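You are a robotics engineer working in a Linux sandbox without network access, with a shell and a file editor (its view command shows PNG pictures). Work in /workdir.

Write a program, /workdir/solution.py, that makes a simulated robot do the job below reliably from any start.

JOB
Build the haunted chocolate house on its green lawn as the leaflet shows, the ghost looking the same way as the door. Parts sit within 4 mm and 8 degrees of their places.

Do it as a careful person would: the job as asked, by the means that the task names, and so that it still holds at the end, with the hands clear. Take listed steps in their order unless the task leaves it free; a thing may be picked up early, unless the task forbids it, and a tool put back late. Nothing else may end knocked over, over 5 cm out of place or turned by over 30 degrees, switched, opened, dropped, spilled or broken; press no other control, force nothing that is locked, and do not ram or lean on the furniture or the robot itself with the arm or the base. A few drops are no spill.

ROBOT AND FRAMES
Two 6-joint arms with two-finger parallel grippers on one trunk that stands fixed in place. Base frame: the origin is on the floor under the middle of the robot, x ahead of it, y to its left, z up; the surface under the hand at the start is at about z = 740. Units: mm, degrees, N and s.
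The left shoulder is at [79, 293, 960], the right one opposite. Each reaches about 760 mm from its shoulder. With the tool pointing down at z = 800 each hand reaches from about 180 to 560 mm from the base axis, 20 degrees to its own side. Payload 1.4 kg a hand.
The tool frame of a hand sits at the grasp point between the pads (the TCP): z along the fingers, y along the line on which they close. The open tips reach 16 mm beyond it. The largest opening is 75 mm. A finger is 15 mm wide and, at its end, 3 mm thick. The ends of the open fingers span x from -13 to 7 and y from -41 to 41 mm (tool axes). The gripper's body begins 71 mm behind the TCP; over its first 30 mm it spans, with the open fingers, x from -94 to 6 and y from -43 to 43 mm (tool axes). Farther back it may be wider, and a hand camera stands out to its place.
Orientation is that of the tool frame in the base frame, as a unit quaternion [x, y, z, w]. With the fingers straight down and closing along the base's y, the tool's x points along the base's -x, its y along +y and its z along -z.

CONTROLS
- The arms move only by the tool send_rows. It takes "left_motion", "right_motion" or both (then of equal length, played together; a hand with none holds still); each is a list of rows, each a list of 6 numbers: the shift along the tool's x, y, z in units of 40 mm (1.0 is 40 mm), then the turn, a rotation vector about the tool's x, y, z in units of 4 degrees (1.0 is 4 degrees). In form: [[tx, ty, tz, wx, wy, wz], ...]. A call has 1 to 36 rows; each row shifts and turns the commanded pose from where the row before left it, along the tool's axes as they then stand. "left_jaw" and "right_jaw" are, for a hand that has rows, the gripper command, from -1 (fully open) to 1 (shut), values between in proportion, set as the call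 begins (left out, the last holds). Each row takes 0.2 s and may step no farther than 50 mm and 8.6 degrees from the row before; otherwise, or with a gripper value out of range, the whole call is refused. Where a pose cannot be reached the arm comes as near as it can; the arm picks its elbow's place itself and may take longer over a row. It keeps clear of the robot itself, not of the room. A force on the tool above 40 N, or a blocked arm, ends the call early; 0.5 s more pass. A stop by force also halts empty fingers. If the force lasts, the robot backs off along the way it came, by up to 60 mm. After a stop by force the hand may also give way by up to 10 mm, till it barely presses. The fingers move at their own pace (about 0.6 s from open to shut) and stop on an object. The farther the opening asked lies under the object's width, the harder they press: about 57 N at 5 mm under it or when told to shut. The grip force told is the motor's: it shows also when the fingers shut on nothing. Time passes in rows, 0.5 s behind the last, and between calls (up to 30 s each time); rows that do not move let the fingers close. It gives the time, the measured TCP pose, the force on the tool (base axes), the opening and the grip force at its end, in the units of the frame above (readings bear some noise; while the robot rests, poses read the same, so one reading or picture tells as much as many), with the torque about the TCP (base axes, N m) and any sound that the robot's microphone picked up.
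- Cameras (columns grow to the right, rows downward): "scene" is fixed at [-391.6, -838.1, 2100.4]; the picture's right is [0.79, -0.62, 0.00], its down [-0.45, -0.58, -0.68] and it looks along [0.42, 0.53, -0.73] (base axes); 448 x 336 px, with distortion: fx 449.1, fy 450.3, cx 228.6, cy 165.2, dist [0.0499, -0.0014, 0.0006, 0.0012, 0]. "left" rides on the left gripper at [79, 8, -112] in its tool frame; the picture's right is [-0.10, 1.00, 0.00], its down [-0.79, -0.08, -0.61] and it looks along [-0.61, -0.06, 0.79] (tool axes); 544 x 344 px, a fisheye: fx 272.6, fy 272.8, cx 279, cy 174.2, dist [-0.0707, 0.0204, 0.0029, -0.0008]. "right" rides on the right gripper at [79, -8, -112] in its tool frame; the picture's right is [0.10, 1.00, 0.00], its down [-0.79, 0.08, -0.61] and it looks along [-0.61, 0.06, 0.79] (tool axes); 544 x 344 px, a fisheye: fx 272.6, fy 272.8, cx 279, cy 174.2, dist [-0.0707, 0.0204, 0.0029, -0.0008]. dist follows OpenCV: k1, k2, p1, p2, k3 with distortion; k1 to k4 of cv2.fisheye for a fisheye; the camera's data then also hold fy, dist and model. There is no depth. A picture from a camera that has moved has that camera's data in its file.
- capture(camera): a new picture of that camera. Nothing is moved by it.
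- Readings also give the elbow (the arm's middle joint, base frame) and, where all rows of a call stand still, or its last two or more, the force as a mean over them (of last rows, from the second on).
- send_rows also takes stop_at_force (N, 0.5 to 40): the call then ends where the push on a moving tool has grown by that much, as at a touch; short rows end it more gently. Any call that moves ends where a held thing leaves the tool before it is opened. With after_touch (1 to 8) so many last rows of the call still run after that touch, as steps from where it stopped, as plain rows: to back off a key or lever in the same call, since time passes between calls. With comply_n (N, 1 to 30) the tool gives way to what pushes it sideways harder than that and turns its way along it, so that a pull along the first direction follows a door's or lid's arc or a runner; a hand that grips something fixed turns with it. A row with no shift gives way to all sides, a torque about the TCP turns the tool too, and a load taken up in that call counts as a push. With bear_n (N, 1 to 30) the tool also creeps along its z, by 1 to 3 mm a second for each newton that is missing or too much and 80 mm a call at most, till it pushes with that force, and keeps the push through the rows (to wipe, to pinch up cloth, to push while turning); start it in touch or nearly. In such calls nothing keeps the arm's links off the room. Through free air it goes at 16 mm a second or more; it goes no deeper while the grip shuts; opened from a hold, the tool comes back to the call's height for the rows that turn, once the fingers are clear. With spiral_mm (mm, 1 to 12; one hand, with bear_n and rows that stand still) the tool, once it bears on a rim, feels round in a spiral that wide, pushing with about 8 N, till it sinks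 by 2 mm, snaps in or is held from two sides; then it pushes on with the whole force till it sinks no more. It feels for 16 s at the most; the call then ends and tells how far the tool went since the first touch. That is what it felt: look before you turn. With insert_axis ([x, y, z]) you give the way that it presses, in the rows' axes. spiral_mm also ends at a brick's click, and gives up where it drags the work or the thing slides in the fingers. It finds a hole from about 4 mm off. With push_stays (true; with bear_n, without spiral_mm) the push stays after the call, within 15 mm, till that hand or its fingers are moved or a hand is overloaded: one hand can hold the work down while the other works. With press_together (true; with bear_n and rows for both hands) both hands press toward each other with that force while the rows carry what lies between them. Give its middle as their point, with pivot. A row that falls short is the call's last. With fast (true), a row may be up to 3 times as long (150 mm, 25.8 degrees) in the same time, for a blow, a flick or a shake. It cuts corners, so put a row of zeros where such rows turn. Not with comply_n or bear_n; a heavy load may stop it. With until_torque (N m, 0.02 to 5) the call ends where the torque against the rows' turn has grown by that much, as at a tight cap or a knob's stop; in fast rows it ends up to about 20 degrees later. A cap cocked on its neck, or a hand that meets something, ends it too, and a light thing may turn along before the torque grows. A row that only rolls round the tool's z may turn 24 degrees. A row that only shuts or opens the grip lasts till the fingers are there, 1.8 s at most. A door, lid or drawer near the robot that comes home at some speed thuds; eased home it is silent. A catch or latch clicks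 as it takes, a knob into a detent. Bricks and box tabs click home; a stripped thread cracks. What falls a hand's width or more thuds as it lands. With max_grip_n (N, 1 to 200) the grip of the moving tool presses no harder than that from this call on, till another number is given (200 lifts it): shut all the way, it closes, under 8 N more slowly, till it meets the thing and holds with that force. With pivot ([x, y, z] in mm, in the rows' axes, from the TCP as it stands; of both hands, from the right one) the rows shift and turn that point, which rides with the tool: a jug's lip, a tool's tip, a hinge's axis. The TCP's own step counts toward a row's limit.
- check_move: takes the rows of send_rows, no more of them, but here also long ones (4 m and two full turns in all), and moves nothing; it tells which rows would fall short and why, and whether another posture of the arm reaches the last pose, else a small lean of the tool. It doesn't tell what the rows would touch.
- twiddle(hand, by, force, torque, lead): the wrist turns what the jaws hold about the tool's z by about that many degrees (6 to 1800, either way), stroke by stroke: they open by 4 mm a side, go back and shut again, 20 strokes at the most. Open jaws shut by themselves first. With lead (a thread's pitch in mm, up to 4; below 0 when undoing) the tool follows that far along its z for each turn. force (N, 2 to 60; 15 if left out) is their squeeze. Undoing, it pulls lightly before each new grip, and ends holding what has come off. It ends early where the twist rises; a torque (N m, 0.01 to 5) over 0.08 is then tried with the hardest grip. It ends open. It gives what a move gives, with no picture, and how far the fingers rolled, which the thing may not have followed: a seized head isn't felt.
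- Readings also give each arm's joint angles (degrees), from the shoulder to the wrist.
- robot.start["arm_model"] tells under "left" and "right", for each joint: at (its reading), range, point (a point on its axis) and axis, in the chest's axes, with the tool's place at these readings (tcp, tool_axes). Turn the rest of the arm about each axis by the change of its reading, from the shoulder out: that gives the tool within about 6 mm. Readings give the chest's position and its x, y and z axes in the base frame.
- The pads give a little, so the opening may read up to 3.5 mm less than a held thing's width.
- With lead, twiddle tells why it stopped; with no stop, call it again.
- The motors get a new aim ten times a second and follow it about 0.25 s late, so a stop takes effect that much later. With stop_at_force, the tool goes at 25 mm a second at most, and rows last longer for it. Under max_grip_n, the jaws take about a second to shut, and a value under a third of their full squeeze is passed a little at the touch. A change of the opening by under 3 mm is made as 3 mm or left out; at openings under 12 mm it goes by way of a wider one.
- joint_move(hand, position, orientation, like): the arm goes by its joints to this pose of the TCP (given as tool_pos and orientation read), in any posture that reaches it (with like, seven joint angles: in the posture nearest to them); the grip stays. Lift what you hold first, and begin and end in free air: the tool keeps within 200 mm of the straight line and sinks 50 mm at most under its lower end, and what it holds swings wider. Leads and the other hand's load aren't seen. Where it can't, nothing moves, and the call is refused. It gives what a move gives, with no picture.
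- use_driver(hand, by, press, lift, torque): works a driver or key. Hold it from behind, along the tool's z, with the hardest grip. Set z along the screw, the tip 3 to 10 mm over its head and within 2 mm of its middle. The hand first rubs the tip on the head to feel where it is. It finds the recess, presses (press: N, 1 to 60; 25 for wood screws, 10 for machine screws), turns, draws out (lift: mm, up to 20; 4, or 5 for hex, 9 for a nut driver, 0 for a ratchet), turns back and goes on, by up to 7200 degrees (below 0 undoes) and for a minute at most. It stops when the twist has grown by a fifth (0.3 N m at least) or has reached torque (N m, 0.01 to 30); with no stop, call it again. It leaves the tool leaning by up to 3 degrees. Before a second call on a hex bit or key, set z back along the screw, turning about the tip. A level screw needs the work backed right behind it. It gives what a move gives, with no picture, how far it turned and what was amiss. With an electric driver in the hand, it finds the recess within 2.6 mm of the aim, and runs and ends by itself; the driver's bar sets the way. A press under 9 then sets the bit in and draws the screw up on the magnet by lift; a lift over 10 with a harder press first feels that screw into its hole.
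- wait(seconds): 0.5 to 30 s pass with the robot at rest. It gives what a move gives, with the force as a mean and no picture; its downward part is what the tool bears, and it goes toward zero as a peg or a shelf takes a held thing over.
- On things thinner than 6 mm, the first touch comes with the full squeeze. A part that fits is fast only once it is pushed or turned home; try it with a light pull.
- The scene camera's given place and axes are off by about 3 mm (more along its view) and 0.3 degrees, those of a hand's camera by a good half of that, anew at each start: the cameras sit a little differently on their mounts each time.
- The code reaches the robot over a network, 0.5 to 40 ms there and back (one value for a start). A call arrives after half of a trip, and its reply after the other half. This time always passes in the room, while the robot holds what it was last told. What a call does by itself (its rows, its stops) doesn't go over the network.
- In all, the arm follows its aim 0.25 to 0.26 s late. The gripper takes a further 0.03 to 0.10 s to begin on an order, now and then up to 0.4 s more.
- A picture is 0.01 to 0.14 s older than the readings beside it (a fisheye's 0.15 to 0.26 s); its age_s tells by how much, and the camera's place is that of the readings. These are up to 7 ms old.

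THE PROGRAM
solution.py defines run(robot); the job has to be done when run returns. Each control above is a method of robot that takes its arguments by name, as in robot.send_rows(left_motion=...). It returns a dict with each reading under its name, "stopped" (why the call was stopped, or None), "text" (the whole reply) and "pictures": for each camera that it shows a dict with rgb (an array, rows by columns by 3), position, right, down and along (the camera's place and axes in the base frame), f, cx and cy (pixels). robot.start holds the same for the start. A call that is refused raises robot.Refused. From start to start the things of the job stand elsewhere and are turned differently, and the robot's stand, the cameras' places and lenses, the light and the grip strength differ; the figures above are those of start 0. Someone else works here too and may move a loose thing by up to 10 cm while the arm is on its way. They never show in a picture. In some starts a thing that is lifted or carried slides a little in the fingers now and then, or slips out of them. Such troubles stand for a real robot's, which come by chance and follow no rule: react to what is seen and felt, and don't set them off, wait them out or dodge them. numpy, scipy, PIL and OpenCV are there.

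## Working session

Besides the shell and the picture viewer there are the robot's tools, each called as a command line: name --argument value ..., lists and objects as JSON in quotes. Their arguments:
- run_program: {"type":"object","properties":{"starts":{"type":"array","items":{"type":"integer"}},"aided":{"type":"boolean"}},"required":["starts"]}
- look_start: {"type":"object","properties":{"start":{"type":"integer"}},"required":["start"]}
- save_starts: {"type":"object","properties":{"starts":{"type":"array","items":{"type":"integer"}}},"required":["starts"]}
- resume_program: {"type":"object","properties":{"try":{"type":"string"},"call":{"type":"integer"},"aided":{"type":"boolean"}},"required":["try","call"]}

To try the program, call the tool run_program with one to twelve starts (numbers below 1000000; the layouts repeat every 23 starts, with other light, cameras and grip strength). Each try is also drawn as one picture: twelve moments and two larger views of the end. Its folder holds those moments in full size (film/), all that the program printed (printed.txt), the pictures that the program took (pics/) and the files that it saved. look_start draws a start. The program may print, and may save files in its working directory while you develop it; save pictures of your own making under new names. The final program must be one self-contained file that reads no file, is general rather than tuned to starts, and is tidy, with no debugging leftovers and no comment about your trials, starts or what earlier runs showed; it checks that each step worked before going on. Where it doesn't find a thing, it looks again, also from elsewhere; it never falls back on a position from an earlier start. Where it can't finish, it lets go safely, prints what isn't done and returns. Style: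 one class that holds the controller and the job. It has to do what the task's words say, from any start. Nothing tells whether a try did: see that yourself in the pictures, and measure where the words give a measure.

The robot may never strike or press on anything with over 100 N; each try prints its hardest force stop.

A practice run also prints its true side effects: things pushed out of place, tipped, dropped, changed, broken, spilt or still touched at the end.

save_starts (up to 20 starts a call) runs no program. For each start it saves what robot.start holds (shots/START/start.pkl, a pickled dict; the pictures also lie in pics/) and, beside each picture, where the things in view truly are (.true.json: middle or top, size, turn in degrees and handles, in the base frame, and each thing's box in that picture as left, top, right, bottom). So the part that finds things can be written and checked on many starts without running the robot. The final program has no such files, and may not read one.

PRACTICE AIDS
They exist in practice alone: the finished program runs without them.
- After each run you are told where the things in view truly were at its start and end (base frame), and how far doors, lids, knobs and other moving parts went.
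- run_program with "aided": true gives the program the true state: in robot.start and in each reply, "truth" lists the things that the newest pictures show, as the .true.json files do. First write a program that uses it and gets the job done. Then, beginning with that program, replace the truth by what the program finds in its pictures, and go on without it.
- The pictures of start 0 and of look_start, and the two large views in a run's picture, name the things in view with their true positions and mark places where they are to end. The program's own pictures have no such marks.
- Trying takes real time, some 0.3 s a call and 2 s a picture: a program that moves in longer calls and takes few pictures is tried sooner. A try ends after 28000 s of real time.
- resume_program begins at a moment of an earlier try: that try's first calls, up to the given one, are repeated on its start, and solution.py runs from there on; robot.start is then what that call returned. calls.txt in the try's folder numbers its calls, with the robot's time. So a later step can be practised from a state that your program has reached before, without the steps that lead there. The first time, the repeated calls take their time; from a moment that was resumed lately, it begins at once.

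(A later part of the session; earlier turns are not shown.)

run_program --starts '[35,36,37,38,39,40,41,43,44,45,46,88]' --aided true

```text
start 35: the program ran to its end; ended at 1180 s after 955 calls; force stops 0; side effects: none; picture: runs/027_start35/film.png
truly, at the start (base frame, mm): chocolate lawn middle [432.0, 210.0, 748.0], turned 96.0 degrees; moon gable middle [543.0, 484.0, 807.0], turned -107.0 degrees; door gable middle [497.0, 498.0, 807.0], turned -107.0 degrees; purple roof middle [561.0, -23.0, 786.0], turned 178.0 degrees; side wall middle [451.0, 513.0, 780.0], turned -107.0 degrees; side wall middle [406.0, 527.0, 780.0], turned -107.0 degrees; round tower middle [548.0, -180.0, 799.0], turned 138.0 degrees; purple spire middle [383.0, -167.0, 772.0], turned 11.0 degrees; tombstone middle [368.0, 568.0, 770.0], turned -107.0 degrees; tombstone middle [351.0, 514.0, 770.0], turned -107.0 degrees; chocolate ghost middle [351.0, 6.0, 769.0], turned 77.0 degrees; chocolate pumpkin middle [408.0, -80.0, 763.0], turned 128.0 degrees; slotted block middle [451.0, 513.0, 749.0], turned -107.0 degrees
truly, at the end (base frame, mm): chocolate lawn middle [353.0, 176.0, 748.0], turned 173.0 degrees; moon gable middle [370.0, 110.0, 805.0], turned 173.0 degrees; door gable middle [380.0, 192.0, 805.0], turned 173.0 degrees; purple roof middle [375.0, 153.0, 852.0], turned 173.0 degrees; side wall middle [325.0, 157.0, 778.0], turned 83.0 degrees; round tower middle [270.0, 155.0, 805.0], turned -169.0 degrees; purple spire middle [271.0, 154.0, 887.0], turned 3.0 degrees; tombstone middle [413.0, 229.0, 768.0], turned -7.0 degrees; tombstone middle [456.0, 224.0, 768.0], turned -7.0 degrees; chocolate ghost middle [271.0, 234.0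, 775.0], turned 173.0 degrees; chocolate pumpkin middle [332.0, 235.0, 769.0], turned -29.0 degrees; slotted block middle [451.0, 513.0, 749.0], turned -107.0 degrees
real 2154 s, cpu 168 s, sim 1180 s, left 0

start 36: the program ran to its end; ended at 646 s after 477 calls; force stops 0; side effects: none; picture: runs/027_start36/film.png
truly, at the start (base frame, mm): chocolate lawn middle [563.0, 252.0, 748.0], turned -177.0 degrees; moon gable middle [639.0, 454.0, 807.0], turned -104.0 degrees; door gable middle [593.0, 466.0, 807.0], turned -104.0 degrees; purple roof middle [621.0, -31.0, 786.0], turned 103.0 degrees; side wall middle [546.0, 477.0, 780.0], turned -104.0 degrees; side wall middle [499.0, 488.0, 780.0], turned -104.0 degrees; round tower middle [555.0, -276.0, 799.0], turned 146.0 degrees; purple spire middle [410.0, -57.0, 772.0], turned -160.0 degrees; tombstone middle [459.0, 527.0, 770.0], turned -104.0 degrees; tombstone middle [446.0, 472.0, 770.0], turned -104.0 degrees; chocolate ghost middle [458.0, -184.0, 769.0], turned -177.0 degrees; chocolate pumpkin middle [391.0, 46.0, 763.0], turned -87.0 degrees; slotted block middle [546.0, 477.0, 749.0], turned -104.0 degrees
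truly, at the end (base frame, mm): chocolate lawn middle [522.0, 199.0, 748.0], turned -175.0 degrees; door gable middle [545.0, 220.0, 805.0], turned -175.0 degrees; purple roof middle [548.0, 180.0, 852.0], turned 5.0 degrees; side wall middle [498.0, 176.0, 778.0], turned 95.0 degrees; round tower middle [445.0, 161.0, 805.0], turned -164.0 degrees; purple spire middle [445.0, 162.0, 887.0], turned 146.0 degrees; tombstone middle [571.0, 264.0, 768.0], turned -175.0 degrees; tombstone middle [446.0, 472.0, 770.0], turned -104.0 degrees; chocolate ghost middle [458.0, -184.0, 769.0], turned -177.0 degrees; chocolate pumpkin middle [391.0, 46.0, 763.0], turned -87.0 degrees
real 1120 s, cpu 137 s, sim 646 s, left 3

start 37: the program ran to its end; ended at 658 s after 480 calls; force stops 0; side effects: none; picture: runs/027_start37/film.png
truly, at the start (base frame, mm): chocolate lawn middle [497.0, 115.0, 748.0], turned 99.0 degrees; moon gable middle [583.0, 395.0, 807.0], turned -87.0 degrees; door gable middle [535.0, 393.0, 807.0], turned -87.0 degrees; purple roof middle [518.0, -165.0, 786.0], turned -89.0 degrees; side wall middle [487.0, 390.0, 780.0], turned -87.0 degrees; side wall middle [439.0, 387.0, 780.0], turned -87.0 degrees; round tower middle [513.0, -376.0, 799.0], turned 130.0 degrees; purple spire middle [373.0, -95.0, 772.0], turned 169.0 degrees; tombstone middle [390.0, 412.0, 770.0], turned -87.0 degrees; tombstone middle [393.0, 356.0, 770.0], turned -87.0 degrees; chocolate ghost middle [339.0, -2.0, 769.0], turned 170.0 degrees; chocolate pumpkin middle [400.0, -180.0, 763.0], turned -100.0 degrees; slotted block middle [487.0, 390.0, 749.0], turned -87.0 degrees
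truly, at the end (base frame, mm): chocolate lawn middle [462.0, 149.0, 748.0], turned 173.0 degrees; moon gable middle [479.0, 83.0, 805.0], turned 173.0 degrees; door gable middle [489.0, 164.0, 805.0], turned 173.0 degrees; purple roof middle [484.0, 125.0, 852.0], turned -7.0 degrees; side wall middle [434.0, 130.0, 778.0], turned 83.0 degrees; round tower middle [379.0, 126.0, 805.0], turned -162.0 degrees; purple spire middle [380.0, 127.0, 887.0], turned -168.0 degrees; tombstone middle [523.0, 201.0, 768.0], turned -7.0 degrees; tombstone middle [396.0, 353.0, 770.0], turned -85.0 degrees; chocolate ghost middle [339.0, -2.0, 769.0], turned 170.0 degrees; chocolate pumpkin middle [400.0, -180.0, 763.0], turned -100.0 degrees; slotted block middle [489.0, 389.0, 749.0], turned -85.0 degrees
real 1119 s, cpu 138 s, sim 658 s, left 3

start 38: the program ran to its end; ended at 727 s after 501 calls; force stops 0; side effects: none; picture: runs/027_start38/film.png
truly, at the start (base frame, mm): chocolate lawn middle [428.0, 184.0, 748.0], turned 176.0 degrees; moon gable middle [493.0, 417.0, 807.0], turned -98.0 degrees; door gable middle [445.0, 424.0, 807.0], turned -98.0 degrees; purple roof middle [499.0, -105.0, 786.0], turned -172.0 degrees; side wall middle [398.0, 431.0, 780.0], turned -98.0 degrees; side wall middle [350.0, 438.0, 780.0], turned -98.0 degrees; round tower middle [329.0, 20.0, 799.0], turned 156.0 degrees; purple spire middle [653.0, -178.0, 772.0], turned -122.0 degrees; tombstone middle [307.0, 473.0, 770.0], turned -98.0 degrees; tombstone middle [299.0, 418.0, 770.0], turned -98.0 degrees; chocolate ghost middle [377.0, -102.0, 769.0], turned -114.0 degrees; chocolate pumpkin middle [266.0, -78.0, 763.0], turned 44.0 degrees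; slotted block middle [398.0, 431.0, 749.0], turned -98.0 degrees
truly, at the end (base frame, mm): chocolate lawn middle [428.0, 184.0, 748.0], turned 176.0 degrees; moon gable middle [449.0, 119.0, 805.0], turned 176.0 degrees; door gable middle [454.0, 201.0, 805.0], turned 176.0 degrees; purple roof middle [451.0, 160.0, 852.0], turned 176.0 degrees; side wall middle [401.0, 164.0, 778.0], turned 86.0 degrees; round tower middle [347.0, 157.0, 805.0], turned 2.0 degrees; purple spire middle [347.0, 156.0, 887.0], turned -80.0 degrees; tombstone middle [486.0, 240.0, 768.0], turned -4.0 degrees; tombstone middle [528.0, 237.0, 768.0], turned 176.0 degrees; chocolate ghost middle [343.0, 238.0, 775.0], turned 177.0 degrees; chocolate pumpkin middle [403.0, 241.0, 769.0], turned 85.0 degrees; slotted block middle [398.0, 431.0, 749.0], turned -98.0 degrees
real 1180 s, cpu 86 s, sim 727 s, left 0

start 39: the program ran to its end; ended at 850 s after 620 calls; force stops 0; side effects: none; picture: runs/027_start39/film.png
truly, at the start (base frame, mm): chocolate lawn middle [485.0, 50.0, 748.0], turned -175.0 degrees; moon gable middle [639.0, 299.0, 807.0], turned -120.0 degrees; door gable middle [597.0, 323.0, 807.0], turned -120.0 degrees; purple roof middle [620.0, -168.0, 786.0], turned 81.0 degrees; side wall middle [556.0, 347.0, 780.0], turned -120.0 degrees; side wall middle [514.0, 371.0, 780.0], turned -120.0 degrees; round tower middle [440.0, -162.0, 799.0], turned -172.0 degrees; purple spire middle [415.0, -317.0, 772.0], turned 14.0 degrees; tombstone middle [486.0, 419.0, 770.0], turned -120.0 degrees; tombstone middle [459.0, 370.0, 770.0], turned -120.0 degrees; chocolate ghost middle [681.0, 23.0, 769.0], turned -167.0 degrees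; chocolate pumpkin middle [525.0, -291.0, 763.0], turned 90.0 degrees; slotted block middle [556.0, 347.0, 749.0], turned -120.0 degrees
truly, at the end (base frame, mm): chocolate lawn middle [450.0, 86.0, 748.0], turned -118.0 degrees; moon gable middle [518.0, 79.0, 805.0], turned -119.0 degrees; door gable middle [445.0, 118.0, 805.0], turned -118.0 degrees; purple roof middle [481.0, 99.0, 852.0], turned 62.0 degrees; side wall middle [457.0, 53.0, 778.0], turned 152.0 degrees; side wall middle [505.0, 144.0, 778.0], turned 152.0 degrees; round tower middle [441.0, 0.0, 805.0], turned -170.0 degrees; purple spire middle [442.0, 1.0, 887.0], turned 2.0 degrees; tombstone middle [423.0, 162.0, 768.0], turned -118.0 degrees; tombstone middle [442.0, 199.0, 768.0], turned -118.0 degrees; chocolate ghost middle [681.0, 23.0, 769.0], turned -167.0 degrees; chocolate pumpkin middle [388.0, 88.0, 769.0], turned -29.0 degrees
real 1944 s, cpu 645 s, sim 850 s, left 1

start 40: the program ran to its end; ended at 884 s after 675 calls; force stops 0; side effects: none; picture: runs/027_start40/film.png
truly, at the start (base frame, mm): chocolate lawn middle [563.0, 106.0, 748.0], turned 175.0 degrees; moon gable middle [585.0, 317.0, 807.0], turned -86.0 degrees; door gable middle [537.0, 313.0, 807.0], turned -86.0 degrees; purple roof middle [728.0, -306.0, 786.0], turned -101.0 degrees; side wall middle [489.0, 310.0, 780.0], turned -86.0 degrees; side wall middle [441.0, 307.0, 780.0], turned -86.0 degrees; round tower middle [476.0, -163.0, 799.0], turned -144.0 degrees; purple spire middle [352.0, 8.0, 772.0], turned 167.0 degrees; tombstone middle [391.0, 331.0, 770.0], turned -86.0 degrees; tombstone middle [395.0, 275.0, 770.0], turned -86.0 degrees; chocolate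 ghost middle [393.0, -191.0, 769.0], turned -54.0 degrees; chocolate pumpkin middle [407.0, -64.0, 763.0], turned -73.0 degrees; slotted block middle [489.0, 310.0, 749.0], turned -86.0 degrees
truly, at the end (base frame, mm): chocolate lawn middle [528.0, 110.0, 748.0], turned -167.0 degrees; moon gable middle [566.0, 54.0, 805.0], turned -168.0 degrees; door gable middle [548.0, 134.0, 805.0], turned -167.0 degrees; purple roof middle [557.0, 95.0, 852.0], turned -167.0 degrees; side wall middle [507.0, 83.0, 778.0], turned 103.0 degrees; round tower middle [458.0, 62.0, 805.0], turned -131.0 degrees; purple spire middle [458.0, 62.0, 887.0], turned -179.0 degrees; tombstone middle [567.0, 180.0, 768.0], turned 13.0 degrees; tombstone middle [609.0, 189.0, 768.0], turned 13.0 degrees; chocolate ghost middle [432.0, 138.0, 775.0], turned -172.0 degrees; chocolate pumpkin middle [488.0, 158.0, 769.0], turned -180.0 degrees; slotted block middle [488.0, 307.0, 749.0], turned -85.0 degrees
real 1491 s, cpu 98 s, sim 884 s, left 0

start 41: the program ran to its end; ended at 791 s after 591 calls; force stops 0; side effects: none; picture: runs/027_start41/film.png
truly, at the start (base frame, mm): chocolate lawn middle [418.0, 149.0, 748.0], turned 173.0 degrees; moon gable middle [569.0, 435.0, 807.0], turned -63.0 degrees; door gable middle [526.0, 413.0, 807.0], turned -63.0 degrees; purple roof middle [557.0, -290.0, 786.0], turned 166.0 degrees; side wall middle [483.0, 391.0, 780.0], turned -63.0 degrees; side wall middle [441.0, 369.0, 780.0], turned -63.0 degrees; round tower middle [406.0, -285.0, 799.0], turned -116.0 degrees; purple spire middle [570.0, -135.0, 772.0], turned 142.0 degrees; tombstone middle [385.0, 372.0, 770.0], turned -63.0 degrees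; tombstone middle [411.0, 323.0, 770.0], turned -63.0 degrees; chocolate ghost middle [294.0, -27.0, 769.0], turned 69.0 degrees; chocolate pumpkin middle [296.0, -102.0, 763.0], turned 30.0 degrees; slotted block middle [483.0, 391.0, 749.0], turned -63.0 degrees
truly, at the end (base frame, mm): chocolate lawn middle [418.0, 148.0, 748.0], turned 173.0 degrees; moon gable middle [436.0, 83.0, 805.0], turned -7.0 degrees; door gable middle [446.0, 164.0, 805.0], turned 173.0 degrees; purple roof middle [441.0, 125.0, 852.0], turned 173.0 degrees; side wall middle [390.0, 130.0, 778.0], turned -97.0 degrees; round tower middle [336.0, 126.0, 805.0], turned -93.0 degrees; purple spire middle [336.0, 126.0, 887.0], turned 165.0 degrees; tombstone middle [478.0, 201.0, 768.0], turned -7.0 degrees; tombstone middle [521.0, 196.0, 768.0], turned -7.0 degrees; chocolate ghost middle [337.0, 205.0, 775.0], turned 174.0 degrees; chocolate pumpkin middle [397.0, 206.0, 769.0], turned 68.0 degrees; slotted block middle [483.0, 391.0, 749.0], turned -63.0 degrees
real 1370 s, cpu 101 s, sim 792 s, left 0

start 43: the program ran to its end; ended at 769 s after 530 calls; force stops 0; side effects: none; picture: runs/027_start43/film.png
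truly, at the start (base frame, mm): chocolate lawn middle [449.0, 64.0, 748.0], turned -8.0 degrees; moon gable middle [507.0, 367.0, 807.0], turned -69.0 degrees; door gable middle [463.0, 350.0, 807.0], turned -69.0 degrees; purple roof middle [475.0, -253.0, 786.0], turned -152.0 degrees; side wall middle [418.0, 332.0, 780.0], turned -69.0 degrees; side wall middle [373.0, 315.0, 780.0], turned -69.0 degrees; round tower middle [327.0, -362.0, 799.0], turned -107.0 degrees; purple spire middle [385.0, -111.0, 772.0], turned -153.0 degrees; tombstone middle [318.0, 323.0, 770.0], turned -69.0 degrees; tombstone middle [339.0, 271.0, 770.0], turned -69.0 degrees; chocolate ghost middle [288.0, -115.0, 769.0], turned 87.0 degrees; chocolate pumpkin middle [238.0, 121.0, 763.0], turned -60.0 degrees; slotted block middle [418.0, 332.0, 749.0], turned -69.0 degrees
truly, at the end (base frame, mm): chocolate lawn middle [409.0, 58.0, 748.0], turned -26.0 degrees; moon gable middle [414.0, 125.0, 805.0], turned -26.0 degrees; door gable middle [379.0, 51.0, 805.0], turned -26.0 degrees; purple roof middle [398.0, 90.0, 852.0], turned -26.0 degrees; side wall middle [350.0, 111.0, 778.0], turned -116.0 degrees; round tower middle [495.0, 52.0, 805.0], turned 2.0 degrees; purple spire middle [496.0, 51.0, 887.0], turned -134.0 degrees; tombstone middle [335.0, 28.0, 768.0], turned 154.0 degrees; tombstone middle [297.0, 46.0, 768.0], turned 154.0 degrees; chocolate ghost middle [467.0, -23.0, 775.0], turned -26.0 degrees; chocolate pumpkin middle [410.0, -4.0, 769.0], turned -101.0 degrees; slotted block middle [418.0, 332.0, 749.0], turned -69.0 degrees
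real 1187 s, cpu 97 s, sim 768 s, left 0

start 44: the program ran to its end; ended at 1117 s after 893 calls; force stops 0; side effects: none; picture: runs/027_start44/film.png
truly, at the start (base frame, mm): chocolate lawn middle [544.0, 170.0, 748.0], turned -3.0 degrees; moon gable middle [607.0, 411.0, 807.0], turned -85.0 degrees; door gable middle [560.0, 407.0, 807.0], turned -85.0 degrees; purple roof middle [618.0, -101.0, 786.0], turned -34.0 degrees; side wall middle [512.0, 403.0, 780.0], turned -85.0 degrees; side wall middle [464.0, 399.0, 780.0], turned -85.0 degrees; round tower middle [397.0, -365.0, 799.0], turned -87.0 degrees; purple spire middle [479.0, -142.0, 772.0], turned 112.0 degrees; tombstone middle [414.0, 423.0, 770.0], turned -85.0 degrees; tombstone middle [418.0, 367.0, 770.0], turned -85.0 degrees; chocolate ghost middle [527.0, 23.0, 769.0], turned -113.0 degrees; chocolate pumpkin middle [700.0, -259.0, 763.0], turned -53.0 degrees; slotted block middle [512.0, 403.0, 749.0], turned -85.0 degrees
truly, at the end (base frame, mm): chocolate lawn middle [512.0, 172.0, 748.0], turned -1.0 degrees; moon gable middle [489.0, 239.0, 805.0], turned -1.0 degrees; door gable middle [486.0, 154.0, 805.0], turned -1.0 degrees; purple roof middle [488.0, 202.0, 852.0], turned -2.0 degrees; side wall middle [436.0, 195.0, 778.0], turned 89.0 degrees; round tower middle [559.0, 133.0, 776.0], turned -26.0 degrees; purple spire middle [479.0, -142.0, 772.0], turned 112.0 degrees; tombstone middle [417.0, 427.0, 770.0], turned -86.0 degrees; tombstone middle [421.0, 371.0, 770.0], turned -86.0 degrees; chocolate ghost middle [527.0, 23.0, 769.0], turned -113.0 degrees; chocolate pumpkin middle [700.0, -259.0, 763.0], turned -53.0 degrees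; slotted block middle [514.0, 406.0, 749.0], turned -86.0 degrees
  r = _umath_linalg.det(a, signature=signature)
real 1749 s, cpu 123 s, sim 1117 s, left 7

start 45: the program ran to its end; ended at 794 s after 569 calls; force stops 0; side effects: none; picture: runs/027_start45/film.png
truly, at the start (base frame, mm): chocolate lawn middle [476.0, 77.0, 748.0], turned 108.0 degrees; moon gable middle [434.0, 377.0, 807.0], turned -100.0 degrees; door gable middle [386.0, 385.0, 807.0], turned -100.0 degrees; purple roof middle [500.0, -211.0, 786.0], turned -92.0 degrees; side wall middle [339.0, 393.0, 780.0], turned -100.0 degrees; side wall middle [292.0, 401.0, 780.0], turned -100.0 degrees; round tower middle [377.0, -242.0, 799.0], turned 120.0 degrees; purple spire middle [258.0, -60.0, 772.0], turned -24.0 degrees; tombstone middle [249.0, 437.0, 770.0], turned -100.0 degrees; tombstone middle [240.0, 382.0, 770.0], turned -100.0 degrees; chocolate ghost middle [290.0, 274.0, 769.0], turned -167.0 degrees; chocolate pumpkin middle [247.0, 14.0, 763.0], turned -115.0 degrees; slotted block middle [339.0, 393.0, 749.0], turned -100.0 degrees
truly, at the end (base frame, mm): chocolate lawn middle [411.0, 113.0, 748.0], turned 144.0 degrees; moon gable middle [394.0, 48.0, 805.0], turned 143.0 degrees; door gable middle [442.0, 113.0, 805.0], turned 144.0 degrees; purple roof middle [419.0, 82.0, 852.0], turned -37.0 degrees; side wall middle [377.0, 110.0, 778.0], turned -126.0 degrees; round tower middle [328.0, 135.0, 805.0], turned 149.0 degrees; purple spire middle [328.0, 135.0, 887.0], turned 90.0 degrees; tombstone middle [491.0, 129.0, 768.0], turned -36.0 degrees; tombstone middle [524.0, 105.0, 768.0], turned -37.0 degrees; chocolate ghost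 middle [369.0, 203.0, 775.0], turned 144.0 degrees; chocolate pumpkin middle [421.0, 174.0, 769.0], turned -47.0 degrees; slotted block middle [339.0, 393.0, 749.0], turned -100.0 degrees
real 1310 s, cpu 100 s, sim 794 s, left 0

start 46: the program ran to its end; ended at 823 s after 629 calls; force stops 0; side effects: none; picture: runs/027_start46/film.png
truly, at the start (base frame, mm): chocolate lawn middle [433.0, 119.0, 748.0], turned -121.0 degrees; moon gable middle [501.0, 379.0, 807.0], turned -111.0 degrees; door gable middle [456.0, 396.0, 807.0], turned -111.0 degrees; purple roof middle [495.0, -170.0, 786.0], turned -90.0 degrees; side wall middle [411.0, 413.0, 780.0], turned -111.0 degrees; side wall middle [367.0, 430.0, 780.0], turned -111.0 degrees; round tower middle [276.0, -230.0, 799.0], turned 180.0 degrees; purple spire middle [488.0, -298.0, 772.0], turned 147.0 degrees; tombstone middle [332.0, 474.0, 770.0], turned -111.0 degrees; tombstone middle [312.0, 421.0, 770.0], turned -111.0 degrees; chocolate ghost middle [315.0, -90.0, 769.0], turned -75.0 degrees; chocolate pumpkin middle [599.0, -119.0, 763.0], turned -41.0 degrees; slotted block middle [411.0, 413.0, 749.0], turned -111.0 degrees
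truly, at the end (base frame, mm): chocolate lawn middle [433.0, 119.0, 748.0], turned -121.0 degrees; moon gable middle [500.0, 108.0, 805.0], turned -121.0 degrees; door gable middle [430.0, 149.0, 805.0], turned -121.0 degrees; purple roof middle [465.0, 129.0, 852.0], turned -121.0 degrees; side wall middle [438.0, 85.0, 778.0], turned 149.0 degrees; round tower middle [420.0, 34.0, 805.0], turned -75.0 degrees; purple spire middle [421.0, 34.0, 887.0], turned 176.0 degrees; tombstone middle [408.0, 195.0, 768.0], turned -121.0 degrees; tombstone middle [431.0, 231.0, 768.0], turned -120.0 degrees; chocolate ghost middle [347.0, 68.0, 775.0], turned -116.0 degrees; chocolate pumpkin middle [371.0, 124.0, 769.0], turned 6.0 degrees; slotted block middle [411.0, 413.0, 749.0], turned -111.0 degrees
real 1374 s, cpu 94 s, sim 823 s, left 0

start 88: the program ran to its end; ended at 725 s after 518 calls; force stops 0; side effects: none; picture: runs/027_start88/film.png
truly, at the start (base frame, mm): chocolate lawn middle [455.0, 56.0, 748.0], turned -84.0 degrees; moon gable middle [541.0, 289.0, 807.0], turned -89.0 degrees; door gable middle [493.0, 288.0, 807.0], turned -89.0 degrees; purple roof middle [494.0, -213.0, 786.0], turned 163.0 degrees; side wall middle [445.0, 288.0, 780.0], turned -89.0 degrees; side wall middle [397.0, 287.0, 780.0], turned -89.0 degrees; round tower middle [311.0, -317.0, 799.0], turned 119.0 degrees; purple spire middle [276.0, -82.0, 772.0], turned -31.0 degrees; tombstone middle [348.0, 315.0, 770.0], turned -89.0 degrees; tombstone middle [349.0, 259.0, 770.0], turned -89.0 degrees; chocolate ghost middle [383.0, -358.0, 769.0], turned 94.0 degrees; chocolate pumpkin middle [292.0, 45.0, 763.0], turned -41.0 degrees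; slotted block middle [445.0, 288.0, 749.0], turned -89.0 degrees
truly, at the end (base frame, mm): chocolate lawn middle [456.0, 56.0, 748.0], turned -84.0 degrees; moon gable middle [516.0, 88.0, 805.0], turned -83.0 degrees; door gable middle [434.0, 78.0, 805.0], turned -83.0 degrees; purple roof middle [475.0, 83.0, 852.0], turned 97.0 degrees; side wall middle [481.0, 33.0, 778.0], turned -173.0 degrees; round tower middle [497.0, -20.0, 805.0], turned -130.0 degrees; purple spire middle [498.0, -19.0, 887.0], turned -85.0 degrees; tombstone middle [391.0, 102.0, 768.0], turned -83.0 degrees; tombstone middle [386.0, 144.0, 768.0], turned 96.0 degrees; chocolate ghost middle [418.0, -36.0, 775.0], turned -88.0 degrees; chocolate pumpkin middle [404.0, 22.0, 769.0], turned -65.0 degrees; slotted block middle [445.0, 288.0, 749.0], turned -89.0 degrees
real 1173 s, cpu 85 s, sim 725 s, left 0
```

```bash
cd /workdir; ./ev.sh $(ls runs | grep ^027) | cut -c1-130 | head -120
```

```text
== 027_start35
[26 36] DRAG lawn [429.1 210.5 95.5] -> [349.1 170.5 175.5] 9
[229 342] NO WATCHER
[293 422] NO WATCHER
      4 the tombstone did not go in
[938 1147] CHECK
== 027_start36
[26 37] DRAG lawn [561.8 251.1 -176.8] -> [481.8 211.1 -176.8] 5
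the lawn is not where it was
[476 612] DRAG lawn [522.8 197.4 -175.6] -> [562.8 37.4 -95.6] 9
[476 612] DRAGGED False [522.8 197.4 739.8 0.1 -0. -175.6] False
no hand can bring the tombstone to its place
[476 612] DRAG lawn [522.8 197.4 -175.6] -> [562.8 37.4 -95.6] 9
[476 612] DRAGGED False [522.8 197.4 739.8 0.1 -0. -175.6] False
no hand can bring the tombstone to its place
[476 612] DRAG lawn [522.8 197.4 -175.6] -> [562.8 37.4 -95.6] 9
[476 612] DRAGGED False [522.8 197.4 739.8 0.1 -0. -175.6] False
no hand can bring the tombstone to its place
[476 612] DRAG lawn [522.8 197.4 -175.6] -> [562.8 37.4 -95.6] 9
[476 612] DRAGGED False [522.8 197.4 739.8 0.1 -0. -175.6] False
no hand can bring the tombstone to its place
[476 612] DRAG lawn [522.8 197.4 -175.6] -> [562.8 37.4 -95.6] 9
[476 612] DRAGGED False [522.8 197.4 739.8 0.1 -0. -175.6] False
no hand can bring the tombstone to its place
[476 612] DRAG lawn [522.8 197.4 -175.6] -> [562.8 37.4 -95.6] 9
[476 612] DRAGGED False [522.8 197.4 739.8 0.1 -0. -175.6] False
no hand can bring the tombstone to its place
[476 612] DRAG lawn [522.8 197.4 -175.6] -> [562.8 37.4 -95.6] 9
[476 612] DRAGGED False [522.8 197.4 739.8 0.1 -0. -175.6] False
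no hand can bring the tombstone to its place
[476 612] DRAG lawn [522.8 197.4 -175.6] -> [562.8 37.4 -95.6] 9
[476 612] DRAGGED False [522.8 197.4 739.8 0.1 -0. -175.6] False
no hand can bring the tombstone to its place
[476 612] DRAG lawn [522.8 197.4 -175.6] -> [562.8 37.4 -95.6] 9
[476 612] DRAGGED False [522.8 197.4 739.8 0.1 -0. -175.6] False
no hand can bring the tombstone to its place
[476 612] DRAG lawn [522.8 197.4 -175.6] -> [562.8 37.4 -95.6] 9
[476 612] DRAGGED False [522.8 197.4 739.8 0.1 -0. -175.6] False
no hand can bring the tombstone to its place
[476 612] DRAG lawn [522.8 197.4 -175.6] -> [562.8 37.4 -95.6] 9
[476 612] DRAGGED False [522.8 197.4 739.8 0.1 -0. -175.6] False
no hand can bring the tombstone to its place
[476 612] DRAG lawn [522.8 197.4 -175.6] -> [562.8 37.4 -95.6] 9
[476 612] DRAGGED False [522.8 197.4 739.8 0.1 -0. -175.6] False
no hand can bring the tombstone to its place
[476 612] DRAG lawn [522.8 197.4 -175.6] -> [562.8 37.4 -95.6] 9
[476 612] DRAGGED False [522.8 197.4 739.8 0.1 -0. -175.6] False
no hand can bring the tombstone to its place
[476 612] DRAG lawn [522.8 197.4 -175.6] -> [562.8 37.4 -95.6] 9
[476 612] DRAGGED False [522.8 197.4 739.8 0.1 -0. -175.6] False
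no hand can bring the tombstone to its place
[476 612] DRAG lawn [522.8 197.4 -175.6] -> [562.8 37.4 -95.6] 9
[476 612] DRAGGED False [522.8 197.4 739.8 0.1 -0. -175.6] False
no hand can bring the tombstone to its place
[476 612] DRAG lawn [522.8 197.4 -175.6] -> [562.8 37.4 -95.6] 9
[476 612] DRAGGED False [522.8 197.4 739.8 0.1 -0. -175.6] False
no hand can bring the tombstone to its place
[476 612] DRAG lawn [522.8 197.4 -175.6] -> [562.8 37.4 -95.6] 9
[476 612] DRAGGED False [522.8 197.4 739.8 0.1 -0. -175.6] False
no hand can bring the tombstone to its place
[476 612] DRAG lawn [522.8 197.4 -175.6] -> [562.8 37.4 -95.6] 9
[476 612] DRAGGED False [522.8 197.4 739.8 0.1 -0. -175.6] False
no hand can bring the tombstone to its place
[476 612] DRAG lawn [522.8 197.4 -175.6] -> [562.8 37.4 -95.6] 9
[476 612] DRAGGED False [522.8 197.4 739.8 0.1 -0. -175.6] False
no hand can bring the tombstone to its place
[476 612] DRAG lawn [522.8 197.4 -175.6] -> [562.8 37.4 -95.6] 9
[476 612] DRAGGED False [522.8 197.4 739.8 0.1 -0. -175.6] False
no hand can bring the tombstone to its place
[476 612] DRAG lawn [522.8 197.4 -175.6] -> [562.8 37.4 -95.6] 9
[476 612] DRAGGED False [522.8 197.4 739.8 0.1 -0. -175.6] False
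no hand can bring the tombstone to its place
[476 612] DRAG lawn [522.8 197.4 -175.6] -> [562.8 37.4 -95.6] 9
[476 612] DRAGGED False [522.8 197.4 739.8 0.1 -0. -175.6] False
no hand can bring the tombstone to its place
[476 612] DRAG lawn [522.8 197.4 -175.6] -> [562.8 37.4 -95.6] 9
[476 612] DRAGGED False [522.8 197.4 739.8 0.1 -0. -175.6] False
no hand can bring the tombstone to its place
[476 612] DRAG lawn [522.8 197.4 -175.6] -> [562.8 37.4 -95.6] 9
[476 612] DRAGGED False [522.8 197.4 739.8 0.1 -0. -175.6] False
no hand can bring the tombstone to its place
Not done: tombstone, pumpkin, ghost
== 027_start37
[26 37] DRAG lawn [498.2 110.3 99.3] -> [458.2 150.3 179.3] 9
[126 182] DRAG block [489.4 387.7 -86.8] -> [449.4 387.7 -116.8] 4
[218 307] DRAG block [451.2 385.9 -114.3] -> [491.2 385.9 -84.3] 4
[479 624] DRAG lawn [463.3 145.9 172.9] -> [463.3 185.9 -167.1] 3
[479 624] DRAGGED False [463.3 145.9 740.2 -0.1 0. 172.9] False
no hand can bring the tombstone to its place
[479 624] DRAG lawn [463.3 145.9 172.9] -> [463.3 185.9 -167.1] 3
[479 624] DRAGGED False [463.3 145.9 740.2 -0.1 0. 172.9] False
no hand can bring the tombstone to its place
[479 624] DRAG lawn [463.3 145.9 172.9] -> [463.3 185.9 -167.1] 3
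[479 624] DRAGGED False [463.3 145.9 740.2 -0.1 0. 172.9] False
no hand can bring the tombstone to its place
[479 624] DRAG lawn [463.3 145.9 172.9] -> [463.3 185.9 -167.1] 3
[479 624] DRAGGED False [463.3 145.9 740.2 -0.1 0. 172.9] False
no hand can bring the tombstone to its place
[479 624] DRAG lawn [463.3 145.9 172.9] -> [463.3 185.9 -167.1] 3
[479 624] DRAGGED False [463.3 145.9 740.2 -0.1 0. 172.9] False
no hand can bring the tombstone to its place
[479 624] DRAG lawn [463.3 145.9 172.9] -> [463.3 185.9 -167.1] 3
[479 624] DRAGGED False [463.3 145.9 740.2 -0.1 0. 172.9] False
no hand can bring the tombstone to its place
[479 624] DRAG lawn [463.3 145.9 172.9] -> [463.3 185.9 -167.1] 3
[479 624] DRAGGED False [463.3 145.9 740.2 -0.1 0. 172.9] False
no hand can bring the tombstone to its place
[479 624] DRAG lawn [463.3 145.9 172.9] -> [463.3 185.9 -167.1] 3
[479 624] DRAGGED False [463.3 145.9 740.2 -0.1 0. 172.9] False
no hand can bring the tombstone to its place
[479 624] DRAG lawn [463.3 145.9 172.9] -> [463.3 185.9 -167.1] 3
[479 624] DRAGGED False [463.3 145.9 740.2 -0.1 0. 172.9] False
no hand can bring the tombstone to its place
[479 624] DRAG lawn [463.3 145.9 172.9] -> [463.3 185.9 -167.1] 3
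[479 624] DRAGGED False [463.3 145.9 740.2 -0.1 0. 172.9] False
no hand can bring the tombstone to its place
[479 624] DRAG lawn [463.3 145.9 172.9] -> [463.3 185.9 -167.1] 3
[479 624] DRAGGED False [463.3 145.9 740.2 -0.1 0. 172.9] False
no hand can bring the tombstone to its place
[479 624] DRAG lawn [463.3 145.9 172.9] -> [463.3 185.9 -167.1] 3
```

```bash
cd /workdir; cat > ev.sh <<'E'
#!/bin/bash
# troubles only, repeated lines counted
for r in "$@"; do echo "== $r"; grep -E 'Trouble|STOP|DRAG|FIND|SHOVE|RESCUE|PLACED.*False|final.*False|NO WATCH|Traceback|Error|Not done' runs/$r/log.txt | grep -v 'DRAGGED True' | sed -E 's/ +/ /g; s/\[ /[/g; s/^\[([0-9]+) [0-9.]+\]/\1/; s/Trouble: //; s/\.[0-9]+//g' | cut -c1-110 | awk '{if(!($0 in c))o[n++]=$0; c[$0]++} END{for(i=0;i<n;i++) printf "%s%s; ", (c[o[i]]>1? c[o[i]]"x ":""), o[i]; print ""}' | cut -c1-${W:-1200}; done
E
./ev.sh $(ls runs | grep ^027 | tail -9)
```

```text
== 027_start38

== 027_start39
26 DRAG lawn [485 46 -174] -> [445 86 -114] 7; 170 DRAG block [555 345. -119] -> [475 365. -129] 5; 338 DRAG block [481 365 -128] -> [561 345 -118] 5; 24x no hand can bring the ghost to its place; Not done: ghost; 
== 027_start40
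26 DRAG lawn [563 112 175] -> [523 112 -164] 3; 184 DRAG block [487 314 -85] -> [447 354 -105] 3; 309 DRAG block [449 350 -104] -> [489 310 -84] 3; 
== 027_start41
the roof is not where it was; 240 FIND roof True 1 None; 
== 027_start43
26 DRAG lawn [448 66 -7] -> [408 66 -27] 3; 201 STOP right [0, 0, -0] [10, 30, 0, 85, 56, 113, 68] stopped in row 10 (right hand): the held thing left the; the roof slipped out; 201 FIND roof True 0 [474 -251]; 359 NO WATCHER; 
== 027_start44
26 DRAG lawn [545 170 -3] -> [505 170 -3] 3; 113 DRAG block [514 404. -85] -> [454 444. -15] 8; 239 DRAG block [458 444 -17] -> [518 404 -87] 8; 470 FIND tower True 0 None; 491 RESCUE tower None 0s; 491 SHOVE tower left [-28. 48 0. ] [617 87 777 -35 131 14]; 502 FIND tower False 0 [564 200]; 511 RESCUE tower None 0s; 511 SHOVE tower left [-0. -72. 0.] [577 287 776 115 115 -22]; 524 FIND tower False 0 [577 125]; 543 RESCUE tower None 0s; 543 SHOVE tower left [-20 -12. 0. ] [633. 183 775 69 119 -28]; 554 FIND tower False 0 [559. 128]; 573 RESCUE tower None 0s; 573 SHOVE tower right [-16. -27 0. ] [569 128 775 -69 119 28]; the fingers met the tower; 594 STOP right [0, 0, -0] [37, 82, 0, 14, 34, 73, -15] None; the arm is held back; 3x a pose is out of reach; 149x Traceback (most recent call last):; 149x  raise LinAlgError("SVD did not converge"); 149x numpy.linalg.LinAlgError: SVD did not converge; 299x SVD did not converge; 596 FIND roof False 2 None; 3x the roof is not to be seen; 693 FIND roof False 2 None; 792 FIND roof False 2 None; Not done: roof, tower, spire, tombstone, tombstone, pumpkin, ghost; 
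== 027_start45
26 DRAG lawn [475 74 107] -> [395 114 147] 5; 
== 027_start46
240 PLACED roof [-0 -4. -0 0 0 0] False; the pumpkin is not where it was; 529 FIND pumpkin True 1 None; 
== 027_start88
```

```bash
cd /workdir; export OMP_NUM_THREADS=1 OPENBLAS_NUM_THREADS=1; grep -E 'DRAG|FIND|Trouble|TAKE|seek lawn' runs/027_start36/log.txt | head -18 | cut -c1-120; grep -E 'TAKE' runs/027_start37/log.txt | tail -2 | cut -c1-120; cat > wb.py <<'E'
# why no plan: wb.py RUN:N
from rs import *
import collections
def why(b,arm,thing,pose,grasp,placing):
    tool=pose@grasp.pose;m=joint_room(b.joints_for(arm,tool))
    m2=joint_room(b.joints_for(arm,shift(z=2*RISE)@tool))
    if not min(m,m2)>3: return 'reach',min(m,m2)
    gap,room=b.opening(arm,thing,pose,grasp)
    if room<1.5: return 'room',room
    d=b.dip_room(arm,thing,pose,grasp).max() if placing and thing.kind in FOOT else FAR
    if d<2.5: return 'dip',d
    return ('ok' if b.berth(arm,thing,pose,grasp,placing) else 'way'),min(m,m2)
def lean(g): return round(np.degrees(np.arccos(-g.pose[2,2]))*np.sign(g.pose[2,0]))
if __name__=='__main__':
  for spec in sys.argv[1:]:
    run,n=spec.split(':');b=loadck(run,n,'advance');part=b.parts_left()[0];goals=b.place(part.base)@b.seats(part)
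    print(spec,part.kind,as_step(b.place(part)),as_step(goals[0]))
    for arm in b.arms.values():
        C=collections.defaultdict(list);S=collections.Counter()
        for g in part.grasps:
            s=why(b,arm,part,b.place(part),g,False)[0];S[s]+=1
            for goal in goals:
                w,v=why(b,arm,part,goal,g,True)
                if w!='reach' or v>-3: C[w].append((round(float(v),1),g.point[2],g.width,lean(g),s))
        print(arm.hand,dict(S))
        for w in C: print('   ',w,len(C[w]),sorted(set(C[w]),reverse=True)[:6])
E
python wb.py 027_start36:476 027_start37:479 027_start39:$(ls runs/027_start39 | grep advance | tail -1 | cut -c3-5)
```

```text
[26 37.5] seek lawn 0.91 0.41 0.36 [ 562.6  249.7  740.    -0.     0.  -176.7] 1.9s
[26 37.5] DRAG lawn [ 561.8  251.1 -176.8] -> [ 481.8  211.1 -176.8] 5
[26 37.5] TAKE lawn left lean -8 [ 88.1 -11.2  25.3] w 49 gap 66.0    cost 6.2
Trouble: the lawn is not where it was
[32 58.1] FIND lawn True 1 None
[36 63.5] seek lawn 0.89 0.89 0.52 [ 508.2  200.2  740.1    0.     0.  -177. ] 3.0s
[36 63.5] TAKE side wall left lean -24 [ 0.  0. 54.] w 8 gap 32.0    cost 6.8
[85 122.7] TAKE side wall left lean -16 [ 0.  0. 54.] w 8 gap 32.0    cost 6.6
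[131 184.4] TAKE moon gable left lean -56 [ 0.  0. 88.] w 8 gap 32.0    cost 9.6
[181 248.9] TAKE door gable left lean -40 [ 0.  0. 88.] w 8 gap 32.0    cost 7.6
[219 299.6] TAKE roof left lean -56 [ 0.  0. 81.] w 19 gap 43.0    cost 8.9
[254 345.5] TAKE tower right lean -32 [  0.   0. 100.] w 40 gap 64.0    cost 7.0
[309 414.0] TAKE spire left lean -8 [ 0.  0. 22.] w 46 gap 70.0    cost 9.2
[351 476.3] TAKE tombstone left lean -48 [ 0.  0. 36.] w 30 gap 54.0    cost 11.7
[476 612.0] DRAG lawn [ 522.8  197.4 -175.6] -> [562.8  37.4 -95.6] 9
[476 612.0] DRAGGED False [ 522.8  197.4  739.8    0.1   -0.  -175.6] False
Trouble: no hand can bring the tombstone to its place
[476 612.0] DRAG lawn [ 522.8  197.4 -175.6] -> [562.8  37.4 -95.6] 9
[382 493.4] TAKE spire left lean -16 [ 0.  0. 22.] w 46 gap 70.0    cost 10.1
[420 547.4] TAKE tombstone left lean 16 [ 0.  0. 36.] w 30 gap 54.0    cost 9.7
027_start36:476 tombstone [ 446.9  470.4  748.    -0.     0.1 -103. ] [ 613.9  264.6  745.9    0.1   -0.  -175.6]
left {'reach': 76, 'ok': 33, 'room': 5}
    room 28 [(0.0, 47, 8, -24, 'reach'), (0.0, 47, 8, -24, 'ok'), (0.0, 47, 8, -32, 'reach'), (0.0, 47, 8, -32, 'ok'), (0.0, 47, 8, -40, 'reach'), (0.0, 47, 8, -40, 'ok')]
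    reach 2 [(0.3, 38, 8, -16, 'reach'), (0.3, 38, 8, -16, 'ok')]
right {'reach': 114}
027_start37:479 tombstone [397.3 350.6 748.    0.   -0.  -84.1] [566.  193.7 746.3  -0.1   0.  172.9]
left {'reach': 40, 'ok': 53, 'room': 21}
    room 30 [(0.0, 47, 8, -24, 'ok'), (0.0, 47, 8, -32, 'ok'), (0.0, 47, 8, -40, 'ok'), (0.0, 47, 8, -48, 'room'), (0.0, 47, 8, -48, 'reach'), (0.0, 47, 8, -56, 'room')]
    dip 2 [(-0.6, 47, 8, -16, 'ok')]
    reach 10 [(1.2, 36, 30, -24, 'reach'), (1.2, 36, 30, -24, 'ok'), (0.2, 36, 30, -16, 'reach'), (0.2, 36, 30, -16, 'ok'), (0.0, 36, 30, -32, 'reach'), (0.0, 36, 30, -32, 'ok')]
right {'reach': 114}
027_start39:619 ghost [683.1  20.8 740.7   0.   -0.    0. ] [367.1  28.6 746.    0.    0.   50.1]
left {'room': 16, 'reach': 440}
    reach 20 [(2.9, 33, 31, 16, 'reach'), (2.8, 33, 31, 48, 'reach'), (1.9, 33, 31, 16, 'reach'), (1.7, 33, 31, 24, 'reach'), (1.0, 33, 31, -72, 'reach'), (0.4, 33, 31, 16, 'reach')]
    ok 72 [(63.3, 33, 31, -24, 'reach'), (58.7, 33, 31, -32, 'reach'), (56.2, 33, 31, -24, 'reach'), (54.6, 33, 31, -40, 'reach'), (54.3, 33, 31, -16, 'reach'), (53.6, 33, 31, -40, 'reach')]
    room 142 [(0.8, 33, 31, -32, 'reach'), (0.0, 33, 31, 72, 'reach'), (0.0, 33, 31, 64, 'reach'), (0.0, 33, 31, 56, 'reach'), (0.0, 33, 31, 48, 'reach'), (0.0, 33, 31, 40, 'reach')]
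right {'room': 6, 'reach': 450}
    room 119 [(0.0, 33, 31, 72, 'reach'), (0.0, 33, 31, 64, 'reach'), (0.0, 33, 31, 56, 'reach'), (0.0, 33, 31, 48, 'reach'), (0.0, 33, 31, 40, 'reach'), (0.0, 33, 31, 32, 'reach')]
    ok 65 [(71.5, 33, 31, -32, 'reach'), (70.2, 33, 31, -32, 'reach'), (69.9, 33, 31, -32, 'reach'), (66.1, 33, 31, -32, 'reach'), (63.8, 33, 31, -40, 'reach'), (63.4, 33, 31, -40, 'reach')]
    reach 14 [(2.8, 33, 31, 56, 'reach'), (2.8, 33, 31, -64, 'reach'), (2.6, 33, 31, 40, 'reach'), (2.3, 33, 31, 16, 'reach'), (2.0, 33, 31, -16, 'reach'), (1.9, 33, 31, -48, 'reach')]
```

```bash
cd /workdir; export OMP_NUM_THREADS=1 OPENBLAS_NUM_THREADS=1; cat st.py | head -30; python st.py 027 | cut -c1-220; cat ii.py
```

```text
# all calls that stopped or fell short
import pickle,sys,glob
for run in sorted(glob.glob('runs/'+sys.argv[1]+'*')):
    log=pickle.load(open(run+'/calls.pkl','rb'));seen=set()
    for c in log:
        t=c[3].get('text','')
        if c[1]=='send_rows' and (c[3].get('stopped') or 'out of reach' in t or 'thud' in t or 'sound' in t.lower()):
            h='left' if 'left_motion' in c[2] else 'right'
            l=' '.join(x for x in t.split('\n') if not x.startswith(('left_','right_','t:','chest')))
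            if l[-60:] in seen: continue
            seen.add(l[-60:]);print(run[5:],c[0],h,len(c[2][h+'_motion']),c[3][h+'_tool_pos'],[round(v) for v in c[3][h+'_joint angles']],l[:330])
027_start43 201 right 10 [474.7, -253.3, 894.2] [10, 30, 0, 86, 56, 113, 68] right joints allow a turn about the tool's z of: [50.0, -190.0] stopped in row 10 (right hand): the held thing left the tool; the commanded pos
027_start44 595 right 7 [591.0, 145.4, 892.3] [37, 78, 0, 14, 34, 73, -15] right hand out of reach, approached as far as the arm can: row 5 (row 5: the arm is stretched; short by 15.0 mm and 1.0 degrees) right joints all
027_start44 598 right 7 [589.1, 144.4, 1005.5] [37, 68, 0, 14, 35, 73, -14] right hand out of reach, approached as far as the arm can: row 6 (row 6: the arm is stretched; short by 10.0 mm and 1.0 degrees) right joints al
027_start44 612 right 36 [181.6, -241.7, 1634.4] [-60, 9, 0, 11, -43, 53, 101] right hand out of reach, approached as far as the arm can: row 19 (row 19: the arm can't take that pose from this posture; short by 13.0 mm a
027_start44 614 right 36 [196.1, -279.9, 1611.7] [-67, 18, 0, 4, -50, 52, 117] right hand out of reach, approached as far as the arm can: row 4 (row 4: joint 6 at its end (1 is at the shoulder); short by 11.0 mm and 3.0 
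027_start44 616 right 36 [200.8, -286.1, 1608.7] [-67, 19, 0, 4, -50, 51, 118] right hand out of reach, approached as far as the arm can: row 2 (row 2: joint 3, 6 at its end (1 is at the shoulder); short by 12.0 mm and 3
027_start44 876 right 36 [94.2, -1029.0, 999.4] [-88, 106, 0, 2, -47, 99, 118] right hand out of reach, approached as far as the arm can: row 2 (row 2: joint 6 at its end (1 is at the shoulder); short by 12.0 mm and 3.0 
027_start44 883 right 7 [6.9, -1016.3, 856.0] [-90, 118, 0, 2, -47, 121, 117] right hand out of reach, approached as far as the arm can: row 5 (row 5: joint 4, 6 at its end (1 is at the shoulder); short by 15.0 mm and 1.
027_start44 884 right 36 [12.3, -1018.4, 845.9] [-90, 114, 0, 11, -51, 121, 118] right hand out of reach, approached as far as the arm can: row 2 (row 2: joint 6 at its end (1 is at the shoulder); short by 12.0 mm and 2.
027_start44 886 right 36 [-1.0, -1015.0, 835.9] [-89, 118, 0, 2, -42, 128, 118] right hand out of reach, approached as far as the arm can: row 2 (row 2: joint 6 at its end (1 is at the shoulder); short by 13.0 mm and 4.0
027_start44 887 right 36 [-0.9, -1015.0, 835.9] [-89, 118, 0, 2, -42, 128, 118] right hand out of reach, approached as far as the arm can: row 2 (row 2: joint 6 at its end (1 is at the shoulder); short by 6.0 mm and 3.0 
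027_start44 889 right 36 [-3.8, -1012.7, 820.1] [-88, 118, 0, 3, -40, 133, 118] right hand out of reach, approached as far as the arm can: row 1 (row 1: joint 2, 3, 6 at its end (1 is at the shoulder); short by 6.0 mm an
027_start44 891 right 36 [1.2, -1014.1, 816.1] [-88, 114, 0, 11, -44, 134, 118] right hand out of reach, approached as far as the arm can: row 2 (row 2: joint 6 at its end (1 is at the shoulder); short by 15.0 mm and 3.0
027_start44 893 right 36 [-4.3, -1006.8, 809.6] [-87, 118, 0, 1, -36, 140, 118] right hand out of reach, approached as far as the arm can: row 1 (row 1: joint 6 at its end (1 is at the shoulder); short by 6.0 mm and 3.0 
import sys,re
run,n0,n1=sys.argv[1],int(sys.argv[2]),int(sys.argv[3]);row='';k=0
for l in open(f'runs/{run}/log.txt'):
    m=re.match(r'\[(\d+) ',l)
    if not m: 
        if row and n0<=n<=n1: row+=' '+l.strip()[:40]
        continue
    n=int(m[1])
    if not n0<=n<=n1: continue
    l=re.sub(r' +',' ',l).replace('[ ','[').replace('. ',' ').replace('-0 ','0 ')
    p=re.search(r'play (.) (\d+) gap \S+ lag \[(.*?)\] \[(.*?)\] F \[(.*?)\]',l)
    if p:
        if row: print(row)
        row='%d %s%s F%s'%(n,p[1],p[2],[round(float(v)) for v in p[5].split(',')]);row=row.replace(', ',' ');continue
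    p=re.search(r'look (.) (.*)',l)
    if p:
        a=re.findall(r'!?\w+:(\d+/\d+)',p[2]);kind=sys.argv[4];own=re.findall(r'!?'+kind+r':\d+/\d+',p[2]);la=re.findall(r'!?lawn:(\d+)/',p[2])
        row+=' | %s L%s %s'%(p[1],''.join(la),','.join(o.split(':')[1] for o in own));continue
    p=re.search(r'to seat \[(.*?)\]',l)
    if p: row+=' ('+p[1]+')';continue
    if 'in hand' not in l and 'truth' not in l: row+=' '+l.strip()[l.find(']')+1:60]
print(row)
```

```bash
cd /workdir; export OMP_NUM_THREADS=1 OPENBLAS_NUM_THREADS=1; grep -n 'TAKE tower' runs/027_start44/log.txt | head -2; python ii.py 027_start44 395 472 towe | cut -c1-200; python ii.py 027_start44 573 612 towe | cut -c1-200 | head -24
```

```text
339:[298 408.0] TAKE tower right lean -72 [  0.   0. 100.] w 40 gap 64.0    cost 12.5
 | l L87 58/33 (-2 4.3 12.8 6.6 4 0.1) | r L 67/54 (-2.2 4.4 12.6 6.7 4.1 0.1)
398 r2 F[0 0 0] | l L88 83/36 (-0.3 1.8 17.6 6.1 3.5 0 ) | r L 56/55 (-0.4 1.8 17.5 6.2 3.6 0 )
402 r13 F[0 0 0] | l L88 79/29 (1.7 0.2 9.7 6.1 3.6 0 ) | r L 74/58 (1.3 0.2 9.4 6.1 3.8 0 )
406 r13 F[-4 -4 4] | l L85 96/24 (2.5 -7 6.9 -2.6 -0.8 0 ) | r L 70/57 (2.1 -7 6.3 -2.5 -0.5 0 )
410 r10 F[0 0 2] | l L85 87/23 (1.6 -6.2 6.4 -2 -0.5 0 ) | r L 76/54 (1.4 -6.2 5.5 -2 -0.4 0 )
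414 r10 F[0 0 1] | l L85 90/21 (2.6 -6.8 4.6 -1.5 -0.3 0.3) | r L 70/53 (2.5 -6.7 3.4 -1.5 -0.1 0.3)
418 r10 F[-2 -2 6] | l L88 96/23 (4.6 -8.7 4.8 -2.5 -1.2 0.2) | r L 64/53 (4.5 -8.7 4.4 -2.4 -1.1 0.2)
422 r3 F[-1 -2 0]
423 r6 F[-2 -2 0] | l L88 89/38 (4.2 -8.8 23.4 -2.1 -0.9 0.2) | r L 67/54 (4.3 -8.8 23.4 -2.2 -0.9 0.2)
427 r9 F[1 1 0] | l L85 89/37 (0.9 2.4 19.3 6 3.3 0 ) | r L 63/51 (0.7 2.4 19.1 6.1 3.4 0 )
431 r2 F[-2 -1 0] | l L86 86/37 (-0.3 2 18.2 6.2 3.4 -0.1) | r L 51/53 (-0.6 2 18 6.3 3.5 -0.1)
435 r13 F[1 0 0] | l L85 72/25 (-0.5 0.6 9.3 6 3.4 -0.1) | r L 64/55 (-0.6 0.6 9.1 6.1 3.4 -0.1)
439 r13 F[-4 -3 5] | l L88 86/22 (2.2 -5.8 5.3 -1.6 -0.4 0.2) | r L 67/54 (2 -5.8 4.3 -1.5 -0.3 0.2)
443 r10 F[0 0 2] | l L86 86/22 (1.9 -5.8 5.2 -1.8 -0.7 0.3) | r L 62/52 (1.8 -5.8 3.9 -1.8 -0.6 0.3)
447 r10 F[0 0 4] | l L86 95/22 (2.9 -5.8 2.6 -1.2 -0.7 0.3) | r L 67/52 (2.8 -5.8 1.5 -1.1 -0.6 0.3)
451 r10 F[-2 -2 5] | l L86 96/23 (3.5 -7.4 2.9 -2.3 -1.1 0.3) | r L 73/48 (3.4 -7.4 1.5 -2.2 -1 0.3)
455 r3 F[0 0 -1]
456 r1 F[1 0 0]
457 r10 F[0 1 0] | l L85 12/40
460 l19 F[1 0 0]
461 r12 F[-1 0 0] | r L60 12/34
464 r24 F[0 -1 1]
465 l17 F[-2 0 0] | l L65 3/33
468 l9 F[1 0 0] | l L61 0/29  FIND tower True 0 None
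471 l13 F[-1 0 0]
 | r L69 83/23  colours tower 0.67 [580.9 127.3 766.6]  seek fallen tower 0.67 0.66 0.54 0.52 0.51 0.48   RESCUE tower None 0.1s  SHOVE tower right [-16 -27.7 0 ] [569.8 128.9 77
574 r7 F[3 2 0] | r L86 81/59
577 r6 F[1 -1 1] | r L83 9/67
580 r2 F[0 0 2] | r L83 12/67
583 r2 F[0 -2 1] | r L85 95/56
586 r2 F[-2 -2 2] | r L96 93/58
589 r3 F[-1 -2 2] | r L96 89/57
592 r5 F[2 -2 3] Trouble: the fingers met the tower
593 r3 F[2 -1 4]  TAKE roof left lean 8 [0 0 81.] w 19 gap 43.0 co  STOP right [0.3, 0.8, -0.8] [37.0, 82.2, 0.0, 14 Trouble: the arm is held back Trouble: a pose is out of reach  TAKE roof left lean 
```

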